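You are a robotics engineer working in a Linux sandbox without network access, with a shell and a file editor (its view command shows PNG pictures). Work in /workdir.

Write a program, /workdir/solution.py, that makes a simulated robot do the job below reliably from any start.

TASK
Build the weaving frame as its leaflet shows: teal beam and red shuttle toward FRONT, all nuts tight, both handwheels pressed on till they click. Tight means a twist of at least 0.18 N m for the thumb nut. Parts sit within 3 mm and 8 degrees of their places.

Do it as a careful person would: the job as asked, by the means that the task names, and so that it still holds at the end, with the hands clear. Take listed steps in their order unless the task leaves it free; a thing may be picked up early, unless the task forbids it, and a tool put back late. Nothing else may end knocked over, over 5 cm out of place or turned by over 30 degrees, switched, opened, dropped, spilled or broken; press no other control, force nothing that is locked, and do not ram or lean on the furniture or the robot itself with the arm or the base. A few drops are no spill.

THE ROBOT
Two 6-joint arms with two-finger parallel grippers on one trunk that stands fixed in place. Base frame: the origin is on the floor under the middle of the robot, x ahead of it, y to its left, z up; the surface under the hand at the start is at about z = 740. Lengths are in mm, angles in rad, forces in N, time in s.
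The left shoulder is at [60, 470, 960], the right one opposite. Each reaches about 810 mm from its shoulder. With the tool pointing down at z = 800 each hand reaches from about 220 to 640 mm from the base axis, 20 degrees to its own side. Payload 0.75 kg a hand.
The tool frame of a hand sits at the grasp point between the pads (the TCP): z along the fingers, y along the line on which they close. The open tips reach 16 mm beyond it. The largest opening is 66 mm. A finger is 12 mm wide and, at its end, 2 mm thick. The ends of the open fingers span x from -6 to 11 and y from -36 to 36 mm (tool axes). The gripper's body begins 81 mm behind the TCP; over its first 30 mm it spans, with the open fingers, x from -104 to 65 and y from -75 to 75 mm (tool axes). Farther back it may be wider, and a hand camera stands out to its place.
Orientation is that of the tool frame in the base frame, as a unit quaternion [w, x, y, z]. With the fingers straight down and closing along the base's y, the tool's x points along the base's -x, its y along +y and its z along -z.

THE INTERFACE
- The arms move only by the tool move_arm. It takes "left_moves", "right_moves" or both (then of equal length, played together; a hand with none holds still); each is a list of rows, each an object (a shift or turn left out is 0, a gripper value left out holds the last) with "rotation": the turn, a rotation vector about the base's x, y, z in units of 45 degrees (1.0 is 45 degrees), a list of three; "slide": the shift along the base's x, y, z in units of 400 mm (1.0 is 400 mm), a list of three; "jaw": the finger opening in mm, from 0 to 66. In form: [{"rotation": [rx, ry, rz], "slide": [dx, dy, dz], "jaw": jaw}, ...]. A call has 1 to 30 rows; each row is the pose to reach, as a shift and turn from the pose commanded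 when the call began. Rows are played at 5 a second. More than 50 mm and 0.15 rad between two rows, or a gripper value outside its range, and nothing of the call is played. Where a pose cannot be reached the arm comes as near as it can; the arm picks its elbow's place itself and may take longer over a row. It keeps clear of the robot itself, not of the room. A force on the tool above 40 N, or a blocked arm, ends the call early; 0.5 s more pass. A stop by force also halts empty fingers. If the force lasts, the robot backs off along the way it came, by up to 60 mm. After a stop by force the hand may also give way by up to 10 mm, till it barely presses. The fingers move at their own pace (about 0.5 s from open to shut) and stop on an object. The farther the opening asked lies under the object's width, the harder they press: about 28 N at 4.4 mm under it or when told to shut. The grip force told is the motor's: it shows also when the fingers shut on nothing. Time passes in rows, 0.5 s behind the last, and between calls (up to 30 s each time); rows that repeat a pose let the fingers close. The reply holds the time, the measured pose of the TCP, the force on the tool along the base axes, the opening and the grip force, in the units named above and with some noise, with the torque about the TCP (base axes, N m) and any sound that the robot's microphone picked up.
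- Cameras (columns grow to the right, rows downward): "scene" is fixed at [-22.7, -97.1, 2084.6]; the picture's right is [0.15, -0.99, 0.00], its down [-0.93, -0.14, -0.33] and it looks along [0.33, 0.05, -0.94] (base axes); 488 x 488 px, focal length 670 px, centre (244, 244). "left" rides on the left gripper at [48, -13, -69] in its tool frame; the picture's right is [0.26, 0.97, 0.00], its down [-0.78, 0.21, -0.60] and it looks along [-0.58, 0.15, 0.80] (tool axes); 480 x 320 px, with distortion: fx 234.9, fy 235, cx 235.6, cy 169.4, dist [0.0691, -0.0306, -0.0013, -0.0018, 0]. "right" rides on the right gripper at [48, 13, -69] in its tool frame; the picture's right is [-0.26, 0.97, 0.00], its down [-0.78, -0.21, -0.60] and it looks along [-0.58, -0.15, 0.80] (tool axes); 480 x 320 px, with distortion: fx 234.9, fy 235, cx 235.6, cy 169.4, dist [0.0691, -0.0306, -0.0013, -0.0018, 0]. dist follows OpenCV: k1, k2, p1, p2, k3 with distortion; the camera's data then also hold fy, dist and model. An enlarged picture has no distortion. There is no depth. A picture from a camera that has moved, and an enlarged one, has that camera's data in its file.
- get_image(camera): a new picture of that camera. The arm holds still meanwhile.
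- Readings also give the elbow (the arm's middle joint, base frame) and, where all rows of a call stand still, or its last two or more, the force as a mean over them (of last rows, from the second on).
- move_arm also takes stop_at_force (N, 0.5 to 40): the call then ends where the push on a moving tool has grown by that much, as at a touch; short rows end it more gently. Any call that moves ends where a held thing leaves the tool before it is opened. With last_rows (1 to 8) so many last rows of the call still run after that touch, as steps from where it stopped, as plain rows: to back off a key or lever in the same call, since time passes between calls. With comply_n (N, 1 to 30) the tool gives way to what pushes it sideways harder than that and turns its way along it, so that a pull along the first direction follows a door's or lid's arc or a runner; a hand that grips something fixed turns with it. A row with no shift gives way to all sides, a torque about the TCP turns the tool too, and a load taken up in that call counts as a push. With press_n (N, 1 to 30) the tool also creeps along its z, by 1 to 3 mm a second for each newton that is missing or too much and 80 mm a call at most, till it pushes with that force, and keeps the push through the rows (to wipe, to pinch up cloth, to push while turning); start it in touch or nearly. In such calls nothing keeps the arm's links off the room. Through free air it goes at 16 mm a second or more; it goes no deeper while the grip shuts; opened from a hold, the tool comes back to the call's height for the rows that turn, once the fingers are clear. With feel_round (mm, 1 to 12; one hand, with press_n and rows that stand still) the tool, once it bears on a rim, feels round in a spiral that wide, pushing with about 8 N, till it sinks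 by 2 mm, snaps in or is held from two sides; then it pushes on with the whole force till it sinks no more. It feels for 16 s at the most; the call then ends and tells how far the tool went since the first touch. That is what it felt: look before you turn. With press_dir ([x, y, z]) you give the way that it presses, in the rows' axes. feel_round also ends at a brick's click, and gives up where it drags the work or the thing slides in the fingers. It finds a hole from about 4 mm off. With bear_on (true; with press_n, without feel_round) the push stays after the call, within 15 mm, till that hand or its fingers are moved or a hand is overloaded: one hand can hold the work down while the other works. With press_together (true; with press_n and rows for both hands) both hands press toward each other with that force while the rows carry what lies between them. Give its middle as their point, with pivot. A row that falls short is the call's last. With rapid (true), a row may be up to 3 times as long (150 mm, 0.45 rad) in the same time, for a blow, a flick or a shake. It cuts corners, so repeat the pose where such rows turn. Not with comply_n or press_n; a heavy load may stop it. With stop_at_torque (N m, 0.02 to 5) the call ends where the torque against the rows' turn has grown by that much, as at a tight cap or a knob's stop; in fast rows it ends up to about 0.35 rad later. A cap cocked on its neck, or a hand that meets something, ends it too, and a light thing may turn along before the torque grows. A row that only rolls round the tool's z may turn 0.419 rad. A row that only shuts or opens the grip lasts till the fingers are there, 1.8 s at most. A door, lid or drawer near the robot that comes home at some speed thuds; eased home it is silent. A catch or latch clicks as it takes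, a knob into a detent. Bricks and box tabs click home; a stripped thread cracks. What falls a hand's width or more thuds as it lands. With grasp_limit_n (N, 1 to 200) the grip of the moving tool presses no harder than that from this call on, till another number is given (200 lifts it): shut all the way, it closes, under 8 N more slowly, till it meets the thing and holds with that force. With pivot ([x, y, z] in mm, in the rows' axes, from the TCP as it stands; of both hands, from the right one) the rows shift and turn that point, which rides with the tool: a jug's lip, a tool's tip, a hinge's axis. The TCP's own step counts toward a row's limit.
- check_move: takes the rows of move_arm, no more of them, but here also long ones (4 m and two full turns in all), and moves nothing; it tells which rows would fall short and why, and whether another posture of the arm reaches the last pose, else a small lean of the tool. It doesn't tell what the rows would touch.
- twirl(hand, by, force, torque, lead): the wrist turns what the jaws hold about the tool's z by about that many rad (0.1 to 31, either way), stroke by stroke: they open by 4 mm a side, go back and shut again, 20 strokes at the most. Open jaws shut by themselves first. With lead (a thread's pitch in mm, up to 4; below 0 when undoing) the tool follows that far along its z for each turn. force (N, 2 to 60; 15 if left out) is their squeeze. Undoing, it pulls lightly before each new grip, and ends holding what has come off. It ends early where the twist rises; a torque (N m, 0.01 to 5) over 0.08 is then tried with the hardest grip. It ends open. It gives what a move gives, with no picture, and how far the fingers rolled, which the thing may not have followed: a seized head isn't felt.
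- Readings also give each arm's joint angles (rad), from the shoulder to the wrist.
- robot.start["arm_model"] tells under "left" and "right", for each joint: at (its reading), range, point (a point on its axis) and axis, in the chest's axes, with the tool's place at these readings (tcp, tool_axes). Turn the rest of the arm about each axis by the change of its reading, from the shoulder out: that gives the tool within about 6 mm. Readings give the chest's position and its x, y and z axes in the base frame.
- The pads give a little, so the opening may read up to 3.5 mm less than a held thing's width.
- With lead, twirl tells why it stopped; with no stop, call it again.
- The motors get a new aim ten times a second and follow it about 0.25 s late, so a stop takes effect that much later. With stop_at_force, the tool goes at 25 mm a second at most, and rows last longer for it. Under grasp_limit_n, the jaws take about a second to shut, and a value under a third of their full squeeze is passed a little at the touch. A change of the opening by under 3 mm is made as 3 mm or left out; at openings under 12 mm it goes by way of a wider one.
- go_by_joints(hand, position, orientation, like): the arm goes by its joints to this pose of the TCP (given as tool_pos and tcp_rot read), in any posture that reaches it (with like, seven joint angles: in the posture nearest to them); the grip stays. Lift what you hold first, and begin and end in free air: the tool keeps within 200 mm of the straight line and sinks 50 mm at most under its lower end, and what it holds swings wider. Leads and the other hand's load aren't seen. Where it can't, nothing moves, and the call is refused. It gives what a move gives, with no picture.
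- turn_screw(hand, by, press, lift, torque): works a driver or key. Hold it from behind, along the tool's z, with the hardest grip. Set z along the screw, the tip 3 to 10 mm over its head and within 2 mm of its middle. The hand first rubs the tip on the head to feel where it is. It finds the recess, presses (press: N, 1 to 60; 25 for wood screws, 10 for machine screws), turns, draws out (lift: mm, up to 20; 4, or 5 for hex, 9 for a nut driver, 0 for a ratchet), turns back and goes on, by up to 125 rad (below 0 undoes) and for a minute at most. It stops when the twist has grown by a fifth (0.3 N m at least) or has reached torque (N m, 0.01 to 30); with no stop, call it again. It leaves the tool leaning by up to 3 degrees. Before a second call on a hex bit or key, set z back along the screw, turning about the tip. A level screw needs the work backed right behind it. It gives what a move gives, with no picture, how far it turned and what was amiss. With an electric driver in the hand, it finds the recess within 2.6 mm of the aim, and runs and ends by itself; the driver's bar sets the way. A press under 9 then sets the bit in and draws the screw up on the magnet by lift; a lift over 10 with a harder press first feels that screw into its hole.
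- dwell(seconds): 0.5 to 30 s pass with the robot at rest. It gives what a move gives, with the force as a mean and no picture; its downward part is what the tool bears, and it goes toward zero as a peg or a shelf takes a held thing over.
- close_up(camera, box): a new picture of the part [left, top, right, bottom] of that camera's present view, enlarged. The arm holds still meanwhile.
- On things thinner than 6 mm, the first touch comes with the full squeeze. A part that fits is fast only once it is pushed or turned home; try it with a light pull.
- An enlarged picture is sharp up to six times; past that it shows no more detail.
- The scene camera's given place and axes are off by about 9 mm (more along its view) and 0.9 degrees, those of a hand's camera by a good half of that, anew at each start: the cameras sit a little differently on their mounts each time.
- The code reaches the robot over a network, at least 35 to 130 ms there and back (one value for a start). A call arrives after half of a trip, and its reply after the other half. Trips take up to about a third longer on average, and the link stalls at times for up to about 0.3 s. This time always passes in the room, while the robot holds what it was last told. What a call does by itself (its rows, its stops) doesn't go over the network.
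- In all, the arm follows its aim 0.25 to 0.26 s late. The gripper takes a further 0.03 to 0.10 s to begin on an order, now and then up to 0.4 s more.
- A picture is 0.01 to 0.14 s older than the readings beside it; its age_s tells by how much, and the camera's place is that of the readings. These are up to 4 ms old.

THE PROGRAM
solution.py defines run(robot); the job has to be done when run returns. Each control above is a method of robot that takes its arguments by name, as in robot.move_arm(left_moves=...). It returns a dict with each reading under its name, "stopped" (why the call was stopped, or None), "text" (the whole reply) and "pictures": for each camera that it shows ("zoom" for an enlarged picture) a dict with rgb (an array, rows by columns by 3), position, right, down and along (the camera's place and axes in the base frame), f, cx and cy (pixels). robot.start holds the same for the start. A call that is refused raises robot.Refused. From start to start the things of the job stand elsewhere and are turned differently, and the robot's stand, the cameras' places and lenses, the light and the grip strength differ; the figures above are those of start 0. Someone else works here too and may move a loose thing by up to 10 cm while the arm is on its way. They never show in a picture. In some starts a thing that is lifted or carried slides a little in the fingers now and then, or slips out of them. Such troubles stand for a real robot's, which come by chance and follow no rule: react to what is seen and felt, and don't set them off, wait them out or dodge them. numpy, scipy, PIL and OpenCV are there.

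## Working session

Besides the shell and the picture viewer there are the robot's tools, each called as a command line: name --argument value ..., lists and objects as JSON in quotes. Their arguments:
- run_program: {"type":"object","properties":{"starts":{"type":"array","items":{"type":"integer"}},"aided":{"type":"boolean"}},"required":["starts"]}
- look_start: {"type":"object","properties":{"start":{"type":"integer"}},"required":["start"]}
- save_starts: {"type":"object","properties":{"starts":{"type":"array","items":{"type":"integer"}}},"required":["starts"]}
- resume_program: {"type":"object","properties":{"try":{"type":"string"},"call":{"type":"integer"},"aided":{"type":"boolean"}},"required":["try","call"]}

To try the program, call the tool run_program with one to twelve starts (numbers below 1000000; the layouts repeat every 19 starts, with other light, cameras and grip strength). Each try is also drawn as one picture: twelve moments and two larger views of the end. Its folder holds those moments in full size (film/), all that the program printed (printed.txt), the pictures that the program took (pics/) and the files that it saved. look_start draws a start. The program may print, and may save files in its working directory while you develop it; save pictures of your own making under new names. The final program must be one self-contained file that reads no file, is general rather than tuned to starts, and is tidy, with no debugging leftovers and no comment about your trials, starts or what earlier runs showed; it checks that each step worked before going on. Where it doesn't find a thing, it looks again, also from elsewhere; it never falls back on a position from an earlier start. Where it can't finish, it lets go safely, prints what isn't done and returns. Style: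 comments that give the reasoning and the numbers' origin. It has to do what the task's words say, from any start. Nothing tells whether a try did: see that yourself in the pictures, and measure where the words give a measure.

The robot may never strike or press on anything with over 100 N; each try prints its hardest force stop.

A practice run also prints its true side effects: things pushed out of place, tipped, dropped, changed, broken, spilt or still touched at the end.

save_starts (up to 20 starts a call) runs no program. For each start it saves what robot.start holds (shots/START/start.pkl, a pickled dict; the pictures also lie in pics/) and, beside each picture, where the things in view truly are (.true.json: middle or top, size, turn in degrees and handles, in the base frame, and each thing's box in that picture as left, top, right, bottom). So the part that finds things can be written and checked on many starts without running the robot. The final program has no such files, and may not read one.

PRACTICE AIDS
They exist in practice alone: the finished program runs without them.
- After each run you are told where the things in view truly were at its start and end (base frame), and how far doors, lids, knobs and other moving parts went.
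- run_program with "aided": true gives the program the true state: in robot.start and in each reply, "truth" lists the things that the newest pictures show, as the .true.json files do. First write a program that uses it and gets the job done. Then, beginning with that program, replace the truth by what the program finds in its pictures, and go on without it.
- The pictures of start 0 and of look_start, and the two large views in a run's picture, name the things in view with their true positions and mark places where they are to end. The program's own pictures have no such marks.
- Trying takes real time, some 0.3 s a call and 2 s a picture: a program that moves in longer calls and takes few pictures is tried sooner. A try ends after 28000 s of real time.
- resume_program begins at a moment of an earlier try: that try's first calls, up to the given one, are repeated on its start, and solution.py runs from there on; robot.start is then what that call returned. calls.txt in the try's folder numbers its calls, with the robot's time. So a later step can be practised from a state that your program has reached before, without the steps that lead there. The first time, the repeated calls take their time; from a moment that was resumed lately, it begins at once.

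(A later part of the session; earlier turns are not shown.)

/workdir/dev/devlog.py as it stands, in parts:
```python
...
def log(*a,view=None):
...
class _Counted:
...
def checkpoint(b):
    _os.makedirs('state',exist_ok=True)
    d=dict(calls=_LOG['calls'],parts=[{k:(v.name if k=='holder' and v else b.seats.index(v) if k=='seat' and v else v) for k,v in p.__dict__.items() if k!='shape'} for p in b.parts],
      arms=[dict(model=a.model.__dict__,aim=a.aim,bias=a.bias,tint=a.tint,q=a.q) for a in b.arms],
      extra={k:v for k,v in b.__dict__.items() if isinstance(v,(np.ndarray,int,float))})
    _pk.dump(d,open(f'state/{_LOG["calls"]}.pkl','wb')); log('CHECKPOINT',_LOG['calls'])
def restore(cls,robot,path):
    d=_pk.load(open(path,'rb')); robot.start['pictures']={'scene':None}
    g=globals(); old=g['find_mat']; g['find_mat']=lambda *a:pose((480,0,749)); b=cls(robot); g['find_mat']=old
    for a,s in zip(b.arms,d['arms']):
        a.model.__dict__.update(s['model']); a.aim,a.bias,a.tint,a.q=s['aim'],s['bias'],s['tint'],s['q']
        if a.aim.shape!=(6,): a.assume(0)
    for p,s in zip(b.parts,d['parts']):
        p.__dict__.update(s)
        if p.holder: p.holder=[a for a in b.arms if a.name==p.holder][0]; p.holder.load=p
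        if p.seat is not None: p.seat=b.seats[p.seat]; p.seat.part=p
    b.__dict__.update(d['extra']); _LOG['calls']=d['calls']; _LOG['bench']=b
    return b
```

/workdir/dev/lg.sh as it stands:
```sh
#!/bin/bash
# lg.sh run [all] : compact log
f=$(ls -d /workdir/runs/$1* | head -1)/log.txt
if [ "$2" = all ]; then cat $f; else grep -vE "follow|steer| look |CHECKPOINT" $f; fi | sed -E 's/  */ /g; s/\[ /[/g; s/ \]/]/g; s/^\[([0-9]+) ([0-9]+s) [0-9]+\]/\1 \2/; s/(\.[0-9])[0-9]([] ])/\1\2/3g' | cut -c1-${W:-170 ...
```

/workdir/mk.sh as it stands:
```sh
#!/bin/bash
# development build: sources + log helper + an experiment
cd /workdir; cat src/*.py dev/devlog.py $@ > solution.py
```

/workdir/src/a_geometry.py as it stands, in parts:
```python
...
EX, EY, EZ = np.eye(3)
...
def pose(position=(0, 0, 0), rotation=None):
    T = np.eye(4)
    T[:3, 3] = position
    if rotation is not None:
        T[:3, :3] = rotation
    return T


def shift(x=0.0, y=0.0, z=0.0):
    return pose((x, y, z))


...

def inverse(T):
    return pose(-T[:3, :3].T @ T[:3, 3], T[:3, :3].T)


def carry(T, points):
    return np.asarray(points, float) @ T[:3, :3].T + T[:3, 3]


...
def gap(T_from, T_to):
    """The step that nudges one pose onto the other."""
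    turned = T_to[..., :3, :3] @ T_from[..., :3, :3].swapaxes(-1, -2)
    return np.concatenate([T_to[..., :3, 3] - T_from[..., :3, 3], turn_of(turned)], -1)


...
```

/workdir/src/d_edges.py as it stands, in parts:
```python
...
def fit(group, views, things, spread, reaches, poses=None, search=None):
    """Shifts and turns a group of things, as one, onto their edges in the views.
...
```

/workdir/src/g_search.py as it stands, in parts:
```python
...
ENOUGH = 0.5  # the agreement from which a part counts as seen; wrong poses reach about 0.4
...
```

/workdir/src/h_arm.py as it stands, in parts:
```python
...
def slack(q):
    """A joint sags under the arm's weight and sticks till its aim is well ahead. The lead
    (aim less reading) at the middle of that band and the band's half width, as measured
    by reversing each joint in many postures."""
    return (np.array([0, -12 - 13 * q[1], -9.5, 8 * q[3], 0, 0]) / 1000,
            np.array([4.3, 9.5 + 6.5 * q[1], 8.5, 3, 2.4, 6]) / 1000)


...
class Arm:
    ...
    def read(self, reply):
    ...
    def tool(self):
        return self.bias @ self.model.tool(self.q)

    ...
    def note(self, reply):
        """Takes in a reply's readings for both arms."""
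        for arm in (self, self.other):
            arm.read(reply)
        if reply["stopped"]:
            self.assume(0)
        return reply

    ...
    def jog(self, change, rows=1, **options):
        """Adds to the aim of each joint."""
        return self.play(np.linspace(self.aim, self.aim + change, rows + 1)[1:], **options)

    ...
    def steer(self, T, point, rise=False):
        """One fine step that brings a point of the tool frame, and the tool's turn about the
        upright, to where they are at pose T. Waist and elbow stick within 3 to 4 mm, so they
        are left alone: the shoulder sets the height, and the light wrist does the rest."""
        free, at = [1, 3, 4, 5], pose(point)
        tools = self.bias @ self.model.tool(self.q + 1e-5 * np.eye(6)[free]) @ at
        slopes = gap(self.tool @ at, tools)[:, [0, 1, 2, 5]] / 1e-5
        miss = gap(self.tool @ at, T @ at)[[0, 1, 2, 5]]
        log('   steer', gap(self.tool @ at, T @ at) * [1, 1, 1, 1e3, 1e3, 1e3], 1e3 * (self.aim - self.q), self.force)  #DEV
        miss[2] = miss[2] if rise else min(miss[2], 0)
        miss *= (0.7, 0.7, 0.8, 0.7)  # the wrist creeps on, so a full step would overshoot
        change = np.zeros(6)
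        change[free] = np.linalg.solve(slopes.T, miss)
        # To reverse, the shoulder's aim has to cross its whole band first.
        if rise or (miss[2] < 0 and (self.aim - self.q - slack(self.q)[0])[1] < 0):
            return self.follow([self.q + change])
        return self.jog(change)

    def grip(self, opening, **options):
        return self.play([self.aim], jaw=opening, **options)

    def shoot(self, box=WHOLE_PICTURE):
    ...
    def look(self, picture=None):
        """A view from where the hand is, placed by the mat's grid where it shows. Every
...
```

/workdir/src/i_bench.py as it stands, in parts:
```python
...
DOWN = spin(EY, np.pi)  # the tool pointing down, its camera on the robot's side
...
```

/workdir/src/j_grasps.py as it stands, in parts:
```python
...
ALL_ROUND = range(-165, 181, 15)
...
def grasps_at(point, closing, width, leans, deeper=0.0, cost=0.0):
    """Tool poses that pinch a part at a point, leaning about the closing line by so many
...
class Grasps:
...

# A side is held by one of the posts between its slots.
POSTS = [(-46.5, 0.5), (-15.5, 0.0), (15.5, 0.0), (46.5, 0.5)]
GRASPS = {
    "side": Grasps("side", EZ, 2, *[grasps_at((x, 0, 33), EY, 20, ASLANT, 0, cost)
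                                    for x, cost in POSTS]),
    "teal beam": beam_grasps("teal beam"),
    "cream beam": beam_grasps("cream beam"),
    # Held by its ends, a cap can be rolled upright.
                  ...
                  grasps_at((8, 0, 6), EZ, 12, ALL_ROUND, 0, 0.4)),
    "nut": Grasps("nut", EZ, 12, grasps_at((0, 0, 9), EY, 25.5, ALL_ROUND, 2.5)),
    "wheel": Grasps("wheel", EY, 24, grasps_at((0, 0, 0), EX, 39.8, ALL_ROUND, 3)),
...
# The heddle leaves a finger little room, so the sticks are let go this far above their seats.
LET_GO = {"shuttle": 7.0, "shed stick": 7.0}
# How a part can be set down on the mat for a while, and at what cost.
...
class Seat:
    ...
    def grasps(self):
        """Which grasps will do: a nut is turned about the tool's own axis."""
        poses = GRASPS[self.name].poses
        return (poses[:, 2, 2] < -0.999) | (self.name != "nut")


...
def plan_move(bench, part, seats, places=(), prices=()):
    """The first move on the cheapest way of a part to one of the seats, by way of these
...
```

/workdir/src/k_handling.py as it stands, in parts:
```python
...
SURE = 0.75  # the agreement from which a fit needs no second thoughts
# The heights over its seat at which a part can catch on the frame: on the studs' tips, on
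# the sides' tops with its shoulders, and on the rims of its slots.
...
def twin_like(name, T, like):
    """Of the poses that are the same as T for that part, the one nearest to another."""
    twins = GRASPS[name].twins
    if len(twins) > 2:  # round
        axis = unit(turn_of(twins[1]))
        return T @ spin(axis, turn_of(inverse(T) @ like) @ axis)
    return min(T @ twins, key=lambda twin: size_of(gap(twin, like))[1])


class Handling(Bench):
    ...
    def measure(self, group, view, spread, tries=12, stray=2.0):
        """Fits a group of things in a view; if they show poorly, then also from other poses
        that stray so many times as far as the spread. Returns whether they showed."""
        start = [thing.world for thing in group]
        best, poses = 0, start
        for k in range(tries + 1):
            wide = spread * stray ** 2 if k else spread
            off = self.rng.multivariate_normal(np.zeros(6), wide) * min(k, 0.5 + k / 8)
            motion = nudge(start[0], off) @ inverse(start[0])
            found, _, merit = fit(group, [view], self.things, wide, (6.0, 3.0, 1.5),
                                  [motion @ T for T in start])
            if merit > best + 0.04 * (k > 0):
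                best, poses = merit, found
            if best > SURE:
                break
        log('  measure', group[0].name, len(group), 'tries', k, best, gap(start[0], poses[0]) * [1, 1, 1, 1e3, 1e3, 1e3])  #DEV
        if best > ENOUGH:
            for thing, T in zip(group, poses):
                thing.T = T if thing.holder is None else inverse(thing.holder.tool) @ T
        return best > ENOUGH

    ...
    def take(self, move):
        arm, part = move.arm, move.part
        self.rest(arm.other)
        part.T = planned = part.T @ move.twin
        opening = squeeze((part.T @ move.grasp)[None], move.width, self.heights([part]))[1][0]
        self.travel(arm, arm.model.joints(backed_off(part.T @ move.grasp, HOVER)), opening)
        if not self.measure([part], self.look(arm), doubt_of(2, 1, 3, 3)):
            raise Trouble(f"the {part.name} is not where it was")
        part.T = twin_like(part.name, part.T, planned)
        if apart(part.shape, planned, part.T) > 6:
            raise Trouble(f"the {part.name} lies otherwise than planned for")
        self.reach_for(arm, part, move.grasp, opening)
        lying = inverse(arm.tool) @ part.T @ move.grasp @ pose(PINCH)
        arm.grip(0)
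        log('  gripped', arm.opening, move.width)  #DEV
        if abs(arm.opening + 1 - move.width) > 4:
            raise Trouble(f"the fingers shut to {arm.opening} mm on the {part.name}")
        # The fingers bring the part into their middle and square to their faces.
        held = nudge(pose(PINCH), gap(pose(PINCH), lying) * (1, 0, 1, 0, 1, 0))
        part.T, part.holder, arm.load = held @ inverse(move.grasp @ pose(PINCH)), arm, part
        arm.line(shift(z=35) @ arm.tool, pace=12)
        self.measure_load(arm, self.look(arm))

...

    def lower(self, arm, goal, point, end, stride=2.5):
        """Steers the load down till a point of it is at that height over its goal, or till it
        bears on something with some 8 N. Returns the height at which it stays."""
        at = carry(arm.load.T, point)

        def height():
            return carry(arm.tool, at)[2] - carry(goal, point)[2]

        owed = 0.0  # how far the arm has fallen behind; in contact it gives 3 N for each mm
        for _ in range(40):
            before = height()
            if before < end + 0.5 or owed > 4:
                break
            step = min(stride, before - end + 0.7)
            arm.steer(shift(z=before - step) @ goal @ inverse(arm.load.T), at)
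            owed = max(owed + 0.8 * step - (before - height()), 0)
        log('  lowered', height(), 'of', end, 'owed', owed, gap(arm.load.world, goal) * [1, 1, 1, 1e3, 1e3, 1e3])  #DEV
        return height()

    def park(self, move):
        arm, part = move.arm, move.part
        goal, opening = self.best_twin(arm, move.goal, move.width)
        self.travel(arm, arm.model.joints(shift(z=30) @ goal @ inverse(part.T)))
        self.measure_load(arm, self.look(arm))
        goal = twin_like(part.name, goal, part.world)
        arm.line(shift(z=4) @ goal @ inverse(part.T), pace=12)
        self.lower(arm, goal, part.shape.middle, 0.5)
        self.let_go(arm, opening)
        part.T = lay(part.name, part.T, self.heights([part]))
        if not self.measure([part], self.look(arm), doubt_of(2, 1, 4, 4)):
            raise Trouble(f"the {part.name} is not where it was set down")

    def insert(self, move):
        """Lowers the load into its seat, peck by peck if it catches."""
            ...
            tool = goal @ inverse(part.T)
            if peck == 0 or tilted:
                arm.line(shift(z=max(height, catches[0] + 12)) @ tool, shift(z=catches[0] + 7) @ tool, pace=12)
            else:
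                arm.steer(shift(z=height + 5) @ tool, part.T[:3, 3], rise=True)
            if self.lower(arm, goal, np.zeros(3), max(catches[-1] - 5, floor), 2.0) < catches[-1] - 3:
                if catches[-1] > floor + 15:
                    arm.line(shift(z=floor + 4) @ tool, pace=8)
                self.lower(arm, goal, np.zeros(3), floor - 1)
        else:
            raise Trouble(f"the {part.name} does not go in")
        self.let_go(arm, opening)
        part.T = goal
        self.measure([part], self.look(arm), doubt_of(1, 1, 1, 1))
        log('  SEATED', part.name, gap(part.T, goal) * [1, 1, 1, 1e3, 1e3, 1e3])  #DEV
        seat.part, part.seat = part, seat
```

```bash
cd /workdir && python - <<'E'
import re
p='src/a_geometry.py'; s=open(p).read()
s=s.replace('''def inverse(T):
    return pose(-T[:3, :3].T @ T[:3, 3], T[:3, :3].T)
''','''def inverse(T):
    """The true inverse: with a transpose, rounding errors would triple at every fit."""
    return np.linalg.inv(T)
''')
open(p,'w').write(s)
p='src/h_arm.py'; s=open(p).read()
old=s[s.index("        # To reverse, the shoulder's aim"):s.index("    def grip(self")]
new='''        # To reverse, the shoulder's aim has to cross its whole band first.
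        middle, half = slack(self.q)
        lead, way = (self.aim - self.q - middle)[1], -np.sign(miss[2])
        if lead * way < 0:
            change[1] += 0.8 * way * half[1] - lead
        return self.jog(change)

'''
s=s.replace(old,new)
open(p,'w').write(s)
p='dev/devlog.py'; s=open(p).read()
s=s.replace("        p.__dict__.update(s)\n","        p.__dict__.update(s)\n        if p.T is not None: p.T=pose(p.T[:3,3],Rotation.from_matrix(p.T[:3,:3]).as_matrix())\n")
open(p,'w').write(s)
p='src/k_handling.py'; s=open(p).read()
s=s.replace('''        if best > ENOUGH:
            for thing, T in zip(group, poses):
''','''        if best > ENOUGH:
            poses[0] = twin_like(group[0].name, poses[0], start[0]) if len(group) == 1 else poses[0]
            for thing, T in zip(group, poses):
''')
s=s.replace('''        part.T = twin_like(part.name, part.T, planned)
''','')
s=s.replace('''    twins = GRASPS[name].twins
    if len''','''    twins = GRASPS[name].twins if name in GRASPS else [pose()]
    if len''')
open(p,'w').write(s)
E
cat > dev/e24.py <<'E'
def steps(b,which):
    for step in which:
        for n in range(8):
            seats=[s for s in b.seats if s.step==step and s.part is None]
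            ms=[plan_move(b,p,[s for s in seats if s.name==p.name]) for p in b.parts if p.seat is None and p.name in [s.name for s in seats]]
            if not ms or not np.isfinite(min(m.cost for m in ms)): break
            m=min(ms,key=lambda m:m.cost); log('MOVE',m.part.name,m.arm.name,m.cost,m.seat.T[:2,3],m.grasp[:3,3],m.grasp[:3,2])
            b.take(m); checkpoint(b); b.insert(m); checkpoint(b)
def run(robot):
    b=restore(Handling,_Counted(robot),'/workdir/runs/026_start8/state/136.pkl')
    steps(b,(0,1,2,5,6))
E
./mk.sh dev/e24.py
```

```text
(no output)
```

resume_program --try "026_start8" --call 136

```text
start 8: the program crashed; ended at 235 s after 75 calls; force stops 0; side effects: sl warp is still touched; picture: runs/027_start8/film.png
truly, at the start (base frame, mm): frame base middle [415.0, 20.0, 790.0], turned -90.0 degrees; frame side middle [420.0, 175.0, 771.0], turned -91.0 degrees; frame side middle [420.0, 237.0, 771.0], turned -89.0 degrees; teal cloth beam middle [407.0, -232.0, 771.0], turned 0.0 degrees; cream warp beam middle [473.0, -232.0, 771.0], turned 0.0 degrees; bearing cap middle [320.0, 298.0, 760.0], turned -103.0 degrees; bearing cap middle [505.0, 404.0, 750.0], turned 76.0 degrees; bearing cap middle [397.0, 361.0, 760.0], turned 168.0 degrees; bearing cap middle [523.0, 290.0, 759.0], turned -51.0 degrees; heddle middle [528.0, -225.0, 796.0], turned -90.0 degrees; shed stick middle [352.0, -225.0, 773.0], turned -90.0 degrees; red stick shuttle middle [305.0, -225.0, 773.0], turned -90.0 degrees; handwheel middle [246.0, -130.0, 772.0], turned -161.0 degrees; handwheel middle [246.0, -200.0, 772.0], turned -161.0 degrees; thumb nut middle [255.0, 290.0, 757.0], turned -90.0 degrees; thumb nut middle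 [255.0, 228.0, 757.0], turned -90.0 degrees
truly, at the end (base frame, mm): frame base middle [415.0, 20.0, 790.0], turned -90.0 degrees; frame side middle [415.0, -51.0, 787.0], turned -90.0 degrees; frame side middle [416.0, 90.0, 787.0], turned -90.0 degrees; teal cloth beam middle [349.0, 13.0, 796.0], turned 0.0 degrees; cream warp beam middle [481.0, 15.0, 832.0], turned 1.0 degrees; bearing cap middle [320.0, 298.0, 760.0], turned -103.0 degrees; bearing cap middle [505.0, 404.0, 750.0], turned 76.0 degrees; bearing cap middle [397.0, 361.0, 760.0], turned 168.0 degrees; bearing cap middle [523.0, 290.0, 759.0], turned -51.0 degrees; heddle middle [528.0, -225.0, 796.0], turned -90.0 degrees; shed stick middle [352.0, -225.0, 773.0], turned -90.0 degrees; red stick shuttle middle [305.0, -225.0, 773.0], turned -90.0 degrees; handwheel middle [246.0, -130.0, 772.0], turned -161.0 degrees; handwheel middle [246.0, -200.0, 772.0], turned -161.0 degrees; thumb nut middle [255.0, 290.0, 757.0], turned -90.0 degrees; thumb nut middle [255.0, 228.0, 757.0], turned -90.0 degrees
truly, parts that move: red thread drawer slides from 0 (shut) to 129 (open) mm: 0 at the start, 0 to 0 on the way, 0 at the end
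Traceback (most recent call last):
  File "solution.py", line 2081, in run
    steps(b,(0,1,2,5,6))
    ~~~~~^^^^^^^^^^^^^^^
  File "solution.py", line 2078, in steps
    b.take(m); checkpoint(b); b.insert(m); checkpoint(b)
                              ~~~~~~~~^^^
  File "solution.py", line 2026, in insert
    raise Trouble(f"the {part.name} does not go in")
<run_path>.Trouble: the cream beam does not go in
```

```bash
cd /workdir && W=150 dev/lg.sh 027 all | sed -n '12,62p'
```

```text
145 181s follow right 5 [0.49 0.93 0.2 1.9 -3.7 -2.] [-0.2 -0.3 -2.5]
146 181s #2 look right True [0.2 0. 0. -0.2 0.2 0.3] 0
146 181s measure cream beam 1 tries 0 0.89 [0.01 0.2 -0.0 -21.1 -1.1 -4.6]
146 181s CHECKPOINT 146
147 185s follow right 15 [0.21 2.15 4.5 4.6 -2.0 1.8] [0.5 0.8 1.4]
148 185s #3 look right True [-0.3 0.3 0.2 -0.4 1.2 1.1] 1
148 185s measure cream beam 1 tries 0 0.87 [-0.07 -0.1 0.2 -0.9 -2.6 0.3]
148 185s measure base 4 tries 0 0.72 [0.07 0.1 0.0 -0.0 0.0 -0.3]
148 185s peck 0 height 42.67 False [0.1 1.99 -42.6 6.3 0. 0.5]
149 186s follow right 1 [0.66 1.6 3.14 5.6 -7.1 3.4] [-2.3 -1.9 0.6]
149 186s steer [0.68 1.64 -2. 5.6 -7.1 3.4] [4.3 -8.3 -1. 0.5 -2.4 6.] [-2.3 -1.9 0.6]
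150 187s steer [0.88 1.32 -2. 7.2 -10.8 3.6] [4.2 -12.9 3.1 0.2 -10.8 3.8] [-5.3 -5.2 0.3]
151 188s steer [0.19 0.22 -2. 3.0 -5.4 2.5] [3.6 -9.5 3.2 2.3 -12.5 1.0] [-3.8 -4.0 -0.2]
152 189s steer [0.45 0.26 -2. 4.4 -6.7 2.3] [3.3 -9.4 3.4 2.0 -15.0 -0.6] [-4.4 -4.5 -0.0]
153 189s steer [0.34 0.21 -2. 6.2 -7.8 1.8] [3.4 -12.1 5.9 1.0 -18.0 -1.1] [-4.9 -5.8 0.0]
154 190s steer [-0.32 -0.88 -2. 2.4 -4.7 1.2] [3.1 -12.0 8.3 0.2 -16.2 -2.0] [-3.5 -4.1 0.2]
155 191s lowered 23.24 of 15 owed 4.18 [-1.3 -1.6 -23.2 -1.8 0.2 0.3]
156 191s #4 look right False [0. 0. 0. 0. 0. 0.] False
156 191s measure cream beam 1 tries 0 0.94 [-0.03 0.1 0.2 -3.9 -3.3 -1.2]
156 191s measure base 4 tries 0 0.76 [-0.15 -0.3 -0.0 -0. 0.0 0.3]
156 191s peck 1 height 23.53 True [-1.75 -2.4 -23.5 2.9 0. 1.2]
157 193s follow right 4 [0.12 -2.9 -0.64 -4.2 1.9 -6.4] [0.9 1.5 -0.1]
157 193s steer [0.15 -2.94 -2. -4.2 1.9 -6.4] [0.8 -15.8 -1. 2. -2.4 -4.3] [0.9 1.5 -0.1]
158 194s steer [0.27 -2. -2. 0.23 1.0 -6.7] [1.0 -14.2 -1.4 -4.5 1.1 3.0] [2.1 3.3 -0.7]
159 194s steer [-0.72 0.37 -2. 11.5 4.2 -2.6] [1.2 -12.8 -0.8 2.5 -1.9 2.0] [1.2 1.5 -0.2]
160 195s steer [-0.51 1. -2. 11.63 3.1 -0.0] [1.4 -9.1 -5.3 6.6 -0.7 0.1] [2.9 2.1 -0.1]
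161 196s steer [1.1 0.33 -2. 8.79 -6.1 2.0] [1.1 -7.5 -3.8 1.3 -8.5 -0.2] [-1.1 -1.8 0.8]
162 197s lowered 32.1 of 15 owed 5.43 [0.99 0.3 -32.1 8.2 -5.6 2.0]
163 197s #5 look right True [-0.1 0.2 0.1 0.3 0.3 -0.3] 0
163 197s measure cream beam 1 tries 0 0.91 [-0.05 -0.2 -0.0 3.9 -4.3 1.0]
163 197s measure base 4 tries 0 0.71 [0.1 0.11 -0.0 0.0 0.0 0.3]
163 197s peck 2 height 32.03 False [0.41 0.3 -32.0 4.8 0.0 -1.1]
163 197s steer [0.28 -0.02 5. 4.8 0.0 -1.8] [1.6 -6.1 -0.4 -1.8 -15.6 1.1] [-2. -1.1 0.8]
164 198s steer [0.3 1.31 -2. 11.67 1.9 -2.3] [1.2 -39.9 -2.0 4.1 -16.7 0.9] [0.3 0.4 -2.7]
165 199s steer [-1.73 -0.56 -2. -1.7 9.4 6.6] [1.3 -7.2 -1.3 8.7 -10.6 -8.8] [-0.8 -0.9 0.8]
166 200s lowered 34.98 of 15 owed 5.38 [-1.3 -1.7 -34.9 -6.8 9.1 2.2]
167 200s #6 look right True [0.1 0. -0. 0.4 0.4 0.2] 0
167 200s measure cream beam 1 tries 0 0.91 [-0.01 0.0 0.0 -0.6 -4.1 -0.2]
167 200s measure base 4 tries 0 0.71 [-0.01 0.1 -0.0 0.0 0.0 -0.3]
167 200s peck 3 height 34.99 False [-1.5 -1.72 -34.9 -5.3 -0.0 2.2]
167 200s steer [-1.47 -0.82 5. -5.3 0. -1.6] [1.0 -8. 3.4 7.1 -5.3 -9.4] [1.5 0.7 1.1]
168 201s steer [0.22 0.83 -2. -0.3 -4.9 -4.1] [1.2 -33.5 -2.3 7.8 -5.2 -5.4] [3.4 3.6 -1.8]
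169 202s steer [0.24 -0.48 -2. -7.1 -4.9 -3.6] [1.0 -8.0 -2.0 4.5 -5.2 -1.9] [0.7 1.3 -0.5]
170 202s steer [-0.09 -0.84 -2. -9.4 -3.0 -3.8] [1.1 -5.3 -2.8 2.3 -2.5 1.6] [1.7 0.9 0.8]
171 203s lowered 37.84 of 15 owed 4.3 [-0.32 0.0 -37.8 -8.3 -2.8 2.4]
172 203s #7 look right True [-0.2 0.1 -0. 0.4 0. -0.4] 0
172 203s measure cream beam 1 tries 0 0.91 [-0.01 -0.0 0.0 0.6 -4. 0.1]
172 203s measure base 4 tries 0 0.65 [0. -0.02 -0.0 0. 0.0 -0.4]
172 203s peck 4 height 37.83 False [-0.65 -1.2 -37.8 -8.9 -0.0 5.5]
172 203s steer [-0.55 -1.56 5. -8.9 -0.0 10.2] [1.5 -5.2 -2.4 5.0 -0.6 -2.3] [2.3 1.0 0.0]
173 204s steer [1. 0.53 -2. -0.46 -3.6 8.7] [1.1 -33.5 -6.8 4.4 -4.0 -8.4] [3.2 2.6 -2.8]
```

```bash
cd /workdir && python - <<'E'
import glob,re,numpy as np
for d in sorted(glob.glob('runs/02[3-7]*')):
    F=[]
    for l in open(d+'/log.txt'):
        if ' follow ' in l or ' steer ' in l:
            m=re.findall(r'\[([^\[\]]*)\]',l)[-1].split()
            if len(m)==3: F.append([float(x) for x in m])
    F=np.array(F)
    if len(F): print(d,len(F),'Fz',np.percentile(F[:,2],[0,10,90,100]).round(1),'Fxy',np.abs(F[:,:2]).max(0))
E
W=150 dev/lg.sh 025 all | grep -B6 "lowered" | tail -24
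```

```text
runs/023_start20 17 Fz [-2.2 -1.   0.2  1. ] Fxy [7.29 6.35]
runs/023_start21 17 Fz [-1.3 -1.   0.4  1. ] Fxy [5.28 7.29]
runs/023_start22 17 Fz [-1.4 -1.1  0.2  0.5] Fxy [7.6  6.16]
runs/023_start23 18 Fz [-1.5 -1.2  0.6  1.3] Fxy [5.3  5.17]
runs/023_start24 17 Fz [-1.9 -1.3  0.3  1.8] Fxy [7.89 4.61]
runs/023_start25 17 Fz [-1.2 -1.  -0.1  1.5] Fxy [6.6  3.81]
runs/023_start28 17 Fz [-1.  -0.8  1.   1.5] Fxy [4.95 6.73]
runs/023_start29 18 Fz [-1.5 -1.2  0.4  1.6] Fxy [6.19 4.53]
runs/024_start8 28 Fz [-4.4 -2.1  1.8  8.2] Fxy [4.02 8.09]
runs/025_start8 23 Fz [-3.9 -2.4  3.   3.7] Fxy [3.1  7.89]
runs/026_start8 82 Fz [-3.7 -2.6  1.1  1.7] Fxy [5.41 6.58]
runs/027_start8 62 Fz [-2.8 -1.8  1.2  2.4] Fxy [5.42 6.88]
89 115s peck 0 height 87.28 False [0.87 -0.5 -87.2 5.0 -9.1 0.3]
90 117s follow left 4 [-1.26 -1.64 6.3 -6.1 1.3 -0.6] [0.6 -2.1 0.1]
90 117s steer [-1.32 -1.92 -2. -6.1 1.3 -0.6] [4.1 -8.4 -1. -6.9 -2.4 6.] [0.6 -2.1 0.1]
91 118s steer [-0.07 -1.74 -2. -6.8 -1.4 -1.2] [2.8 -8.8 -2.9 -2.7 -5.9 4.3] [-1.5 2.1 -0.4]
92 118s steer [0.4 -1.92 -2. -9.54 -3.0 -0.5] [2.4 -9.2 -3.1 -1.8 -11.7 6.7] [-2.6 5.1 -0.1]
93 119s steer [-0.03 -0.3 -2. -1.32 -1.5 -1.9] [2.5 -6.9 -3.1 -2.2 -11.5 4.8] [-0.3 3.1 0.2]
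94 120s lowered 59.33 of 61 owed 0 [0.03 -0.2 -59.3 -2.2 -2.1 -4.]
95 122s follow left 9 [-0.03 -0.32 -1.8 -2.7 -2.3 -4.8] [1.3 -0.1 -0.4]
95 122s steer [0.08 -0.56 -2.5 -2.7 -2.3 -4.8] [1.7 -8.9 -1. -7.1 -2.4 6.] [1.3 -0.1 -0.4]
96 123s steer [-0.91 -0.75 -2.5 -1.2 3.5 -1.8] [2. -6.0 -11.5 0.7 7.0 -2.3] [1.5 -0.7 -0.0]
97 124s steer [-0.22 -0.4 -2.18 0.7 2.9 1.9] [1.5 -3.7 -19.7 4.7 14.0 -5.4] [1.5 -1. 3.3]
98 125s steer [-0.22 -0.4 -2.18 0.7 2.9 1.9] [1.5 -0.8 -19.7 4.9 10.8 -2.1] [0.1 0.5 3.7]
99 126s steer [-0.37 -0.2 -2.2 2.62 3.5 0.8] [1.5 2.2 -20.3 5.8 9.1 -1.1] [-1.2 2.2 3.3]
100 127s lowered 0.38 of -1 owed 5.15 [-0.4 -0.1 -0.3 1.4 3.0 -1.8]
```

```bash
cd /workdir && W=150 dev/lg.sh 024 all | grep -B8 "lowered" | tail -12; ls dev; grep -l "press_n" dev/e*.py
```

```text
60 81s steer [-0.71 -1.61 -2. -1.5 -4.2 0.5] [-1.3 -10.1 -0.6 -4.3 -4.0 5.6] [-1.5 1.6 -0.3]
61 82s steer [-0.8 -2. -2. -3.88 -6.13 -0.9] [-0.7 -11.9 -0.7 0.8 -6.5 3.7] [-1.1 1.6 -0.9]
62 83s steer [-0.36 -1.74 -2. -2.8 -9.3 -3.4] [-0.3 -11.9 -0.8 3.6 -10.0 0.5] [-1.1 1.5 -0.6]
63 84s steer [-0.58 -1.5 -2. -0.14 -13.1 -4.2] [1.8 -12.8 -0.6 2.7 -11.3 0.1] [-1.4 3.1 -0.2]
64 85s steer [-0.78 -1.47 -1.3 -0.4 -14.0 -4.] [2.4 -12.1 0.2 6.4 -15.0 -2.8] [-1.2 3.5 0.2]
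65 86s lowered 60.68 of 61 owed 0.79 [-0.6 -1.1 -60.6 5.9 -21.8 -3.2]
66 88s follow left 10 [-1.97 -1.64 -0.9 -1.2 -0.2 -4.9] [0.4 -0.7 0.2]
66 88s steer [-1.96 -1.66 -2.5 -1.2 -0.2 -4.9] [4.3 -6.9 -1. -4.7 -2.4 6.] [0.4 -0.7 0.2]
67 89s steer [-1.28 -1.52 -2.5 -1.4 -3.2 -2.6] [4.2 -7.5 -1.7 1.6 -2.8 1.5] [0.4 -0.5 1.6]
68 90s steer [-1.43 -1.51 -2.5 -1.8 -2.3 -1.0] [4.1 -5.8 -2.3 9.7 -4.6 -2.5] [1.0 0.9 2.5]
69 91s steer [-1.43 -1.4 -2.5 0.03 -2.2 -0.9] [4.5 -2.2 -4.1 15.7 -5.5 -5.8] [0.7 2.9 8.1]
70 92s lowered 1.06 of -1 owed 4.42 [-1.2 -1.3 -1.0 6.2 -10.2 0.6]
ba.pkl
ba.py
basic.py
cal011.pkl
cam.py
core.py
devlog.py
e1.py
e10.py
e11.py
e12.py
e13.py
e14.py
e15.py
e16.py
e17.py
e18.py
e19.py
e2.py
e20.py
e21.py
e22.py
e23.py
e24.py
e3.py
e4.py
e5.py
geo0.pkl
geo0_T.pkl
grid0.py
grip0.pkl
lg.sh
mounts0.pkl
off.py
plot.py
pshapes.py
replay.py
show.py
sv0.pkl
sv23.pkl
sv24.pkl
sv25.pkl
sv26.pkl
sv27.pkl
sv29.pkl
sv31.pkl
sv34.pkl
sv36.pkl
t1.py
t10.py
t11.py
t12.py
t13.py
t14.py
t15.py
t16.py
t17.py
t18.py
t19.py
t2.py
t20.py
t21.py
t22.py
t23.py
t24.py
t25.py
t26.py
t27.py
t28.py
t29.py
t3.py
t30.py
t31.py
t32.py
t33.py
t34.py
t35.py
t36.py
t37.py
t38.py
t39.py
t4.py
t40.py
t5.py
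t6.py
t7.py
t8.py
t9.py
v.py
v5.py
x.py
```

```bash
cd /workdir && python - <<'E'
p='src/k_handling.py'; s=open(p).read()
old=s[s.index("    def lower(self"):s.index("    def park(self")]
new='''    def lower(self, arm, goal, point, end, stride=2.5):
        """Steers the load down till a point of it is at that height over its goal, or till it
        bears on something. Returns the height at which it stays."""
        at, target = carry(arm.load.T, point), carry(goal, point)
        off = carry(arm.tool, at) - target
        owed = 0.0  # how far the arm has fallen behind; friction alone accounts for up to 8 mm
        for _ in range(60):
            if off[2] < end + 0.5 or owed > 11 or arm.force[2] > BEARING:
                break
            step = min(stride / max(np.linalg.norm(off[:2]), 1), off[2] - end + 0.7)
            arm.steer(shift(z=off[2] - step) @ goal @ inverse(arm.load.T), at)
            before, off = off, carry(arm.tool, at) - target
            owed = max(owed + 0.8 * step - (before - off)[2], 0)
        log('  lowered', off[2], 'of', end, 'owed', owed, gap(arm.load.world, goal) * [1, 1, 1, 1e3, 1e3, 1e3], arm.force)  #DEV
        return off[2]

'''
s=s.replace(old,new)
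s=s.replace('''# The heights over its seat''','''BEARING = 7.0  # N upward; in free air the reading stays within 4 N
# The heights over its seat''')
s=s.replace("self.lower(arm, goal, np.zeros(3), floor - 1)","self.lower(arm, goal, np.zeros(3), floor)")
open(p,'w').write(s)
E
sed -i 's#026_start8/state/136#027_start8/state/146#' dev/e24.py; ./mk.sh dev/e24.py
```

```text
(no output)
```

resume_program --try "027_start8" --call 146

```text
start 8: the program crashed; ended at 319 s after 118 calls; force stops 0; side effects: sl warp is still touched; picture: runs/028_start8/film.png
truly, at the start (base frame, mm): frame base middle [415.0, 20.0, 790.0], turned -90.0 degrees; frame side middle [420.0, 175.0, 771.0], turned -91.0 degrees; frame side middle [420.0, 237.0, 771.0], turned -89.0 degrees; teal cloth beam middle [407.0, -232.0, 771.0], turned 0.0 degrees; cream warp beam middle [473.0, -232.0, 771.0], turned 0.0 degrees; bearing cap middle [320.0, 298.0, 760.0], turned -103.0 degrees; bearing cap middle [505.0, 404.0, 750.0], turned 76.0 degrees; bearing cap middle [397.0, 361.0, 760.0], turned 168.0 degrees; bearing cap middle [523.0, 290.0, 759.0], turned -51.0 degrees; heddle middle [528.0, -225.0, 796.0], turned -90.0 degrees; shed stick middle [352.0, -225.0, 773.0], turned -90.0 degrees; red stick shuttle middle [305.0, -225.0, 773.0], turned -90.0 degrees; handwheel middle [246.0, -130.0, 772.0], turned -161.0 degrees; handwheel middle [246.0, -200.0, 772.0], turned -161.0 degrees; thumb nut middle [255.0, 290.0, 757.0], turned -90.0 degrees; thumb nut middle [255.0, 228.0, 757.0], turned -90.0 degrees
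truly, at the end (base frame, mm): frame base middle [415.0, 19.0, 790.0], turned -90.0 degrees; frame side middle [415.0, -52.0, 787.0], turned -90.0 degrees; frame side middle [414.0, 89.0, 787.0], turned -90.0 degrees; teal cloth beam middle [348.0, 12.0, 796.0], turned 1.0 degrees; cream warp beam middle [527.0, -234.0, 880.0], turned -170.0 degrees; bearing cap middle [335.0, -51.0, 813.0], turned 91.0 degrees; bearing cap middle [505.0, 404.0, 750.0], turned 76.0 degrees; bearing cap middle [334.0, 88.0, 813.0], turned 91.0 degrees; bearing cap middle [494.0, 89.0, 813.0], turned -89.0 degrees; heddle middle [528.0, -225.0, 796.0], turned -90.0 degrees; shed stick middle [352.0, -225.0, 773.0], turned -90.0 degrees; red stick shuttle middle [305.0, -225.0, 773.0], turned -90.0 degrees; handwheel middle [246.0, -130.0, 773.0], turned 110.0 degrees; handwheel middle [246.0, -200.0, 773.0], turned 129.0 degrees; thumb nut middle [255.0, 290.0, 757.0], turned -90.0 degrees; thumb nut middle [255.0, 228.0, 757.0], turned -90.0 degrees
Traceback (most recent call last):
  File "solution.py", line 2079, in run
    steps(b,(0,1,2,5,6))
    ~~~~~^^^^^^^^^^^^^^^
  File "solution.py", line 2076, in steps
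    b.take(m); checkpoint(b); b.insert(m); checkpoint(b)
    ~~~~~~^^^
  File "solution.py", line 1930, in take
    raise Trouble(f"the {part.name} lies otherwise than planned for")
<run_path>.Trouble: the heddle lies otherwise than planned for
```

```bash
cd /workdir && W=150 dev/lg.sh 028 | grep -v "measure.* tries 0 0.[89]" | head -70
```

```text
146 0s MOVE cap left 2.17 [-95. -70.] [7.35 0. 18.1] [0.2 0. -0.9]
149 190s measure cap 1 tries 0 1.06 [-0.03 -0.0 -0.3 -9.6 -0.6 -3.6]
154 195s reached [0.66 0.42 0.6]
155 196s gripped 19.0 20
157 197s measure cap 1 tries 0 1.01 [-0.25 -0.3 0.3 7.6 8.4 1.2]
160 208s peck 0 height 38.61 False [2.34 1.2 -38.6 -1.4 -8. 4.1]
167 214s lowered 20.31 of 1 owed 3.21 [-1.0 1.1 -20.3 4.2 3.7 5.9] [1.8 -4.2 8.2]
168 214s measure base 4 tries 0 1.01 [-0. 0.06 0.0 -0.1 0.1 1.8]
168 214s peck 1 height 20.4 False [0.28 2.29 -20.4 1.9 -11.0 0.8]
186 229s lowered -0.23 of 1 owed 4.3 [-0.36 0.7 0.2 -13.5 -23.1 -0.0] [-3.7 8.4 4.2]
186 229s lowered -0.23 of 0 owed 0.0 [-0.36 0.7 0.2 -13.5 -23.1 -0.0] [-3.7 8.4 4.2]
187 229s measure cap 1 tries 0 0.77 [0.01 0.1 -0.3 -1.7 -11.8 0.3]
187 229s peck 2 height -0.56 False [0.16 0.4 0.5 -10.3 -10.5 1.7]
190 234s SEATED cap [0.17 -0.71 0.4 1.7 -0.5 -0.8]
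190 234s MOVE cap left 2.17 [95. 70.] [20.65 0. 18.1] [-0.2 0. -0.9]
192 237s measure cap 1 tries 0 1.01 [-0.36 0.1 0.2 9.4 -12.6 8.7]
197 242s reached [-1. -1.33 1.52]
198 243s gripped 18.7 20
202 248s measure base 5 tries 0 0.77 [0.06 0.5 -0.1 -0.2 0.2 -4.9]
202 248s peck 0 height 39.42 True [2.48 0.8 -39.4 9.8 -19.2 -10.4]
220 264s lowered 0.58 of 1 owed 0 [0.75 0.0 -0.5 -1.9 -14.8 -0.5] [-3.5 2.2 0.5]
221 264s lowered 0.39 of 0 owed 0.83 [0.7 0.0 -0.3 -2.0 -14.9 -0.5] [-1.8 2.9 1.6]
222 264s peck 1 height 0.43 False [1.13 1.2 -0.4 -5.4 3.6 3.5]
225 268s measure cap 1 tries 12 0.63 [-0.75 -0.7 -0.1 2.1 -5.1 1.2]
225 268s SEATED cap [0.75 0.75 0.1 -2.1 5.1 -1.2]
225 268s MOVE cap left 2.18 [-95. 70.] [7.35 0. 18.1] [0.2 0. -0.9]
232 277s reached [-0.67 -0.46 2.1]
233 278s gripped 18.7 20
237 285s peck 0 height 39.54 False [1.26 -1.5 -39.5 -2.6 -8.7 5.9]
255 300s lowered 1.42 of 1 owed 1.49 [-0.3 -0.5 -1.4 -12.5 -15.5 -0.2] [-0.3 4.8 4.2]
256 301s lowered 0.18 of 0 owed 0.45 [-0.4 -0.6 -0.1 -12.8 -15.5 0.9] [0.3 3.7 4.3]
257 301s peck 1 height -0.17 False [0.35 0.2 0.1 -9.1 -32.9 2.2]
260 305s SEATED cap [-0.05 0.25 0.8 -1.4 0.4 3.7]
260 305s MOVE heddle right 2.19 [0. 0.] [0. 6.65 82.6] [0. -0.2 -0.9]
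264 319s measure heddle 1 tries 12 0.59 [7.28 -0.8 -0.4 19.2 11.5 -43.6]
```

View /workdir/runs/028_start8/film.png

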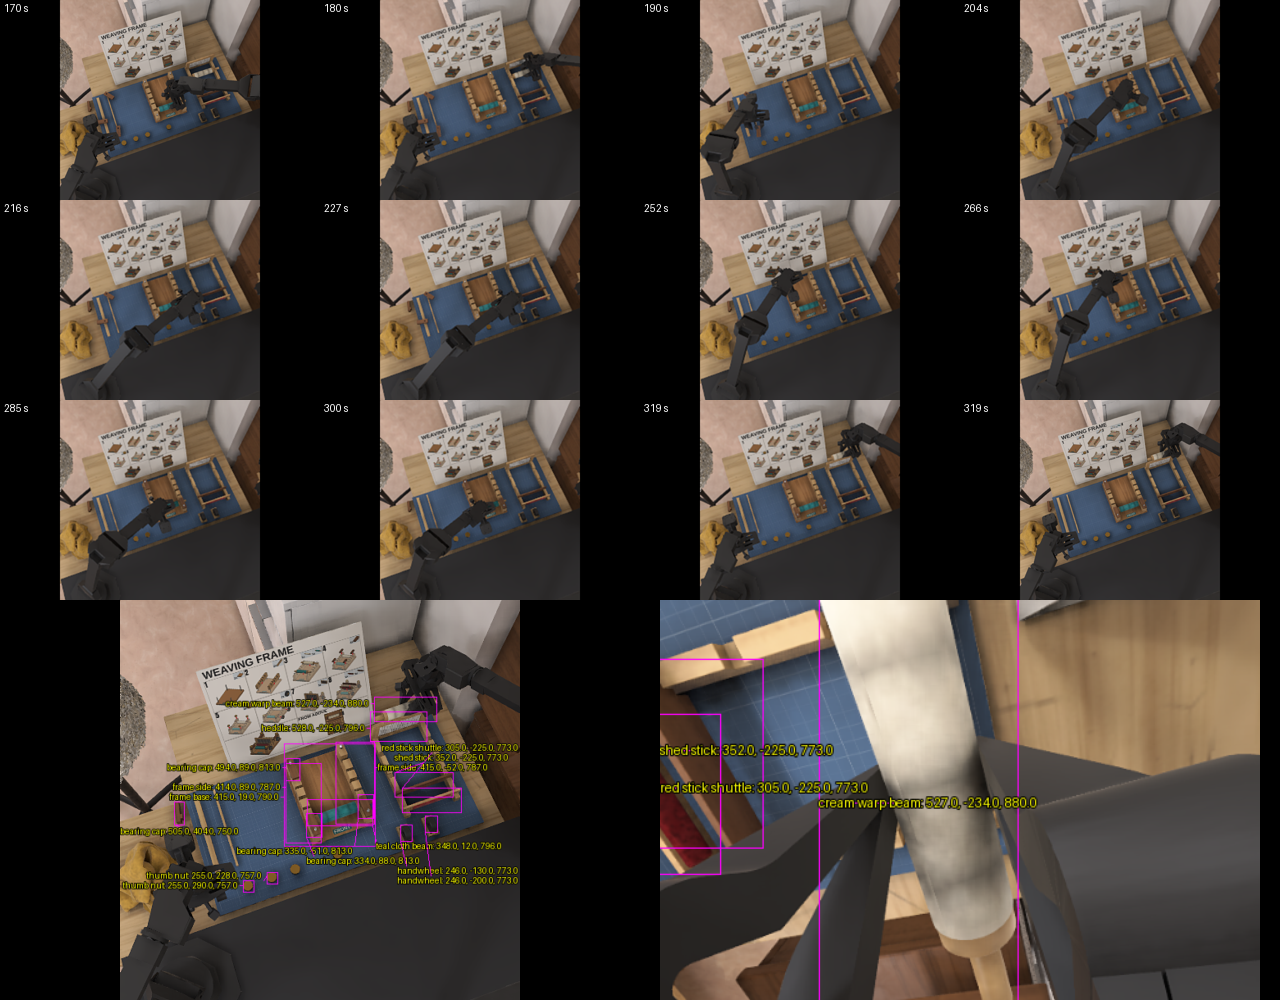

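```bash
cd /workdir && grep -l twirl dev/e*.py; for r in $(grep -l twirl runs/*/log.txt); do echo $r; grep -B3 -A3 twirl $r | cut -c1-330 | tail -24; done; grep -B12 -A6 twirl $(grep -l twirl dev/e*.py | tail -1) | cut -c1-220 | tail -40
```

```text
dev/e18.py
runs/019_start8/log.txt
 [ -0.01  -0.     1.    81.05]
 [  0.     0.     0.     1.  ]]
[152 173s 111] CHECKPOINT 152
[153 209s 172]    >> twirl None ['fingers rolled: 6.301', 'strokes: 3']
[153 209s 172] clock: 208.9
left_tool_pos: [313.5, 94.2, 840.1]
left_tcp_rot: [0.014, 0.994, -0.085, -0.07]
    goal=insert(b,arm,seat,21,np.zeros(3),[8,5,3,2,1,0,-1,-3,-6])
    for up in (10,5,2,0,-1): arm.steer(goal(up),carry(cap.T,np.zeros(3)))
    v=b.look(arm); refit(b,[cap],v,doubt_of(1,1,1,1),(3.,1.5))
    release(b,arm,34); cap.seat=seat
    v=b.look(arm); refit(b,[cap],v,doubt_of(1,1,1,1),(3.,1.5))
    checkpoint(b)
    nut.T=flat(*nut.T[:3,3],0)
    pick(b,arm,nut,shift(z=18)@DOWN,26,46,up=50)
    log('nut in hand',nut.T)
    goal=insert(b,arm,shift(-95,70,73),9,np.zeros(3),[8,5,3,2,1,0,-1,-2,-3])
    v=b.look(arm); refit(b,[nut],v,doubt_of(1,1,1,1),(3.,1.5)); log(nut.world)
    checkpoint(b)
    rep=arm.note(r.twirl(hand='left',by=6.3,force=15,torque=0.25,lead=1.0)); log(rep['text'])
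    v=b.look(arm); refit(b,[nut],v,doubt_of(2,3,1,1),(6.,3.,1.5)); log(nut.world)
    checkpoint(b)
```

```bash
cd /workdir && tail -32 runs/019_start8/log.txt | cut -c1-200 | grep -v "^right_\|^chest"; ls start0/pics pics | head -40
```

```text
[152 173s 111] CHECKPOINT 152
[153 209s 172]    >> twirl None ['fingers rolled: 6.301', 'strokes: 3']
[153 209s 172] clock: 208.9
left_tool_pos: [313.5, 94.2, 840.1]
left_tcp_rot: [0.014, 0.994, -0.085, -0.07]
left_ft_force: [1.6, -2.8, -0.6]
left_mean force: [2.0, -3.39, -0.91]
left_wrist_torque: [0.01, -0.06, 0.02]
left_width: 66.0
left_finger_force: 0.0
left_joint angles: [0.923, 0.545, 0.0, 1.543, 0.136, 1.131, -2.452]
left_elbow: [185.0, 305.0, 1185.9]
fingers rolled: 6.301
strokes: 3
[154 209s 173] #10 look left True [ 0.2  0.1 -0.1 -0.5  2.   1.6] 1
[154 209s 173]   refit nut [ 3.96 -2.64 -1.82  1.14  5.53  0.02] 0.56 [ 0.78  0.27  0.71 16.28 16.41 17.18]
[154 209s 173] [[ -0.96  -0.15   0.24 -68.16]
 [  0.16  -0.99   0.02  68.89]
 [  0.23   0.06   0.97  72.46]
 [  0.     0.     0.     1.  ]]
[154 209s 173] CHECKPOINT 154
pics:
a.png
b.png
c.png
ov0.png
ov1.png

start0/pics:
000_left.json
000_left.png
000_right.json
000_right.png
000_scene.json
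000_scene.png
```

```bash
cd /workdir && python - <<'E'
p='src/j_grasps.py'; s=open(p).read()
s=s.replace('''    "nut": Grasps("nut", EZ, 12, grasps_at((0, 0, 9), EY, 25.5, ALL_ROUND, 2.5)),''','''    "nut": Grasps("nut", EZ, 12, grasps_at((0, 0, 9), EY, 25.5, ALL_ROUND, 2.5), NUT_TWIRL),''')
s=s.replace('''# A side is held by''','''# For turning, a nut has to sit on the axis of the wrist's last joint, or nearly.
NUT_TWIRL = [(shift(1, 0, 19) @ DOWN, 25.5, 0.0)]
# A side is held by''')
s=s.replace('''        return (poses[:, 2, 2] < -0.999) | (self.name != "nut")''','''        return (np.arange(len(poses)) == len(poses) - 1) | (self.name != "nut")''')
s=s.replace('''LET_GO = {"shuttle": 7.0, "shed stick": 7.0}''','''# A nut is only set on its stud's tip.
LET_GO = {"shuttle": 7.0, "shed stick": 7.0, "nut": 8.0}''')
open(p,'w').write(s)
E
cat > dev/e25.py <<'E'
def one(b,step):
    seats=[s for s in b.seats if s.step==step and s.part is None]
    ms=[plan_move(b,p,[s for s in seats if s.name==p.name]) for p in b.parts if p.seat is None and p.name in [s.name for s in seats]]
    if not ms or not np.isfinite(min(m.cost for m in ms)): return None
    m=min(ms,key=lambda m:m.cost); log('MOVE',m.part.name,m.arm.name,m.cost,m.seat.T[:2,3],m.grasp[:3,3],m.grasp[:3,2])
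    return m
def run(robot):
    b=restore(Handling,_Counted(robot),'/workdir/runs/026_start8/state/136.pkl')
    for step in (1,2,2,2):
        m=one(b,step); b.take(m); b.insert(m); checkpoint(b)
    m=one(b,3); b.take(m)
    class Stop(Exception): pass
    def stop(*a): raise Stop
    b.let_go=stop
    try: b.insert(m)
    except Stop: pass
    checkpoint(b); arm=m.arm
    for k in range(4):
        rep=arm.note(b.robot.twirl(hand=arm.name,by=15,force=15,torque=0.3,lead=1.0)); log(arm.tool[:3,3],arm.force,arm.q,arm.opening)
        b.look(arm)
        if rep['stopped'] or 'tight' in rep['text']: break
E
./mk.sh dev/e25.py
```

```text
(no output)
```

resume_program --try "026_start8" --call 136

```text
start 8: the program ran to its end; ended at 600 s after 170 calls; force stops 0; side effects: none; picture: runs/029_start8/film.png
truly, at the start (base frame, mm): frame base middle [415.0, 20.0, 790.0], turned -90.0 degrees; frame side middle [420.0, 175.0, 771.0], turned -91.0 degrees; frame side middle [420.0, 237.0, 771.0], turned -89.0 degrees; teal cloth beam middle [407.0, -232.0, 771.0], turned 0.0 degrees; cream warp beam middle [473.0, -232.0, 771.0], turned 0.0 degrees; bearing cap middle [320.0, 298.0, 760.0], turned -103.0 degrees; bearing cap middle [505.0, 404.0, 750.0], turned 76.0 degrees; bearing cap middle [397.0, 361.0, 760.0], turned 168.0 degrees; bearing cap middle [523.0, 290.0, 759.0], turned -51.0 degrees; heddle middle [528.0, -225.0, 796.0], turned -90.0 degrees; shed stick middle [352.0, -225.0, 773.0], turned -90.0 degrees; red stick shuttle middle [305.0, -225.0, 773.0], turned -90.0 degrees; handwheel middle [246.0, -130.0, 772.0], turned -161.0 degrees; handwheel middle [246.0, -200.0, 772.0], turned -161.0 degrees; thumb nut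 middle [255.0, 290.0, 757.0], turned -90.0 degrees; thumb nut middle [255.0, 228.0, 757.0], turned -90.0 degrees
truly, at the end (base frame, mm): frame base middle [412.0, 21.0, 790.0], turned -90.0 degrees; frame side middle [412.0, -50.0, 787.0], turned -90.0 degrees; frame side middle [413.0, 91.0, 787.0], turned -90.0 degrees; teal cloth beam middle [346.0, 13.0, 796.0], turned 0.0 degrees; cream warp beam middle [478.0, 14.0, 796.0], turned 0.0 degrees; bearing cap middle [332.0, -49.0, 813.0], turned 89.0 degrees; bearing cap middle [505.0, 404.0, 750.0], turned 76.0 degrees; bearing cap middle [333.0, 91.0, 813.0], turned 90.0 degrees; bearing cap middle [493.0, 90.0, 813.0], turned -90.0 degrees; heddle middle [528.0, -225.0, 796.0], turned -90.0 degrees; shed stick middle [352.0, -225.0, 773.0], turned -90.0 degrees; red stick shuttle middle [305.0, -225.0, 773.0], turned -90.0 degrees; handwheel middle [246.0, -130.0, 772.0], turned -161.0 degrees; handwheel middle [246.0, -200.0, 772.0], turned -161.0 degrees; thumb nut middle [255.0, 290.0, 757.0], turned -90.0 degrees; thumb nut middle [255.0, 228.0, 757.0], turned -90.0 degrees
```

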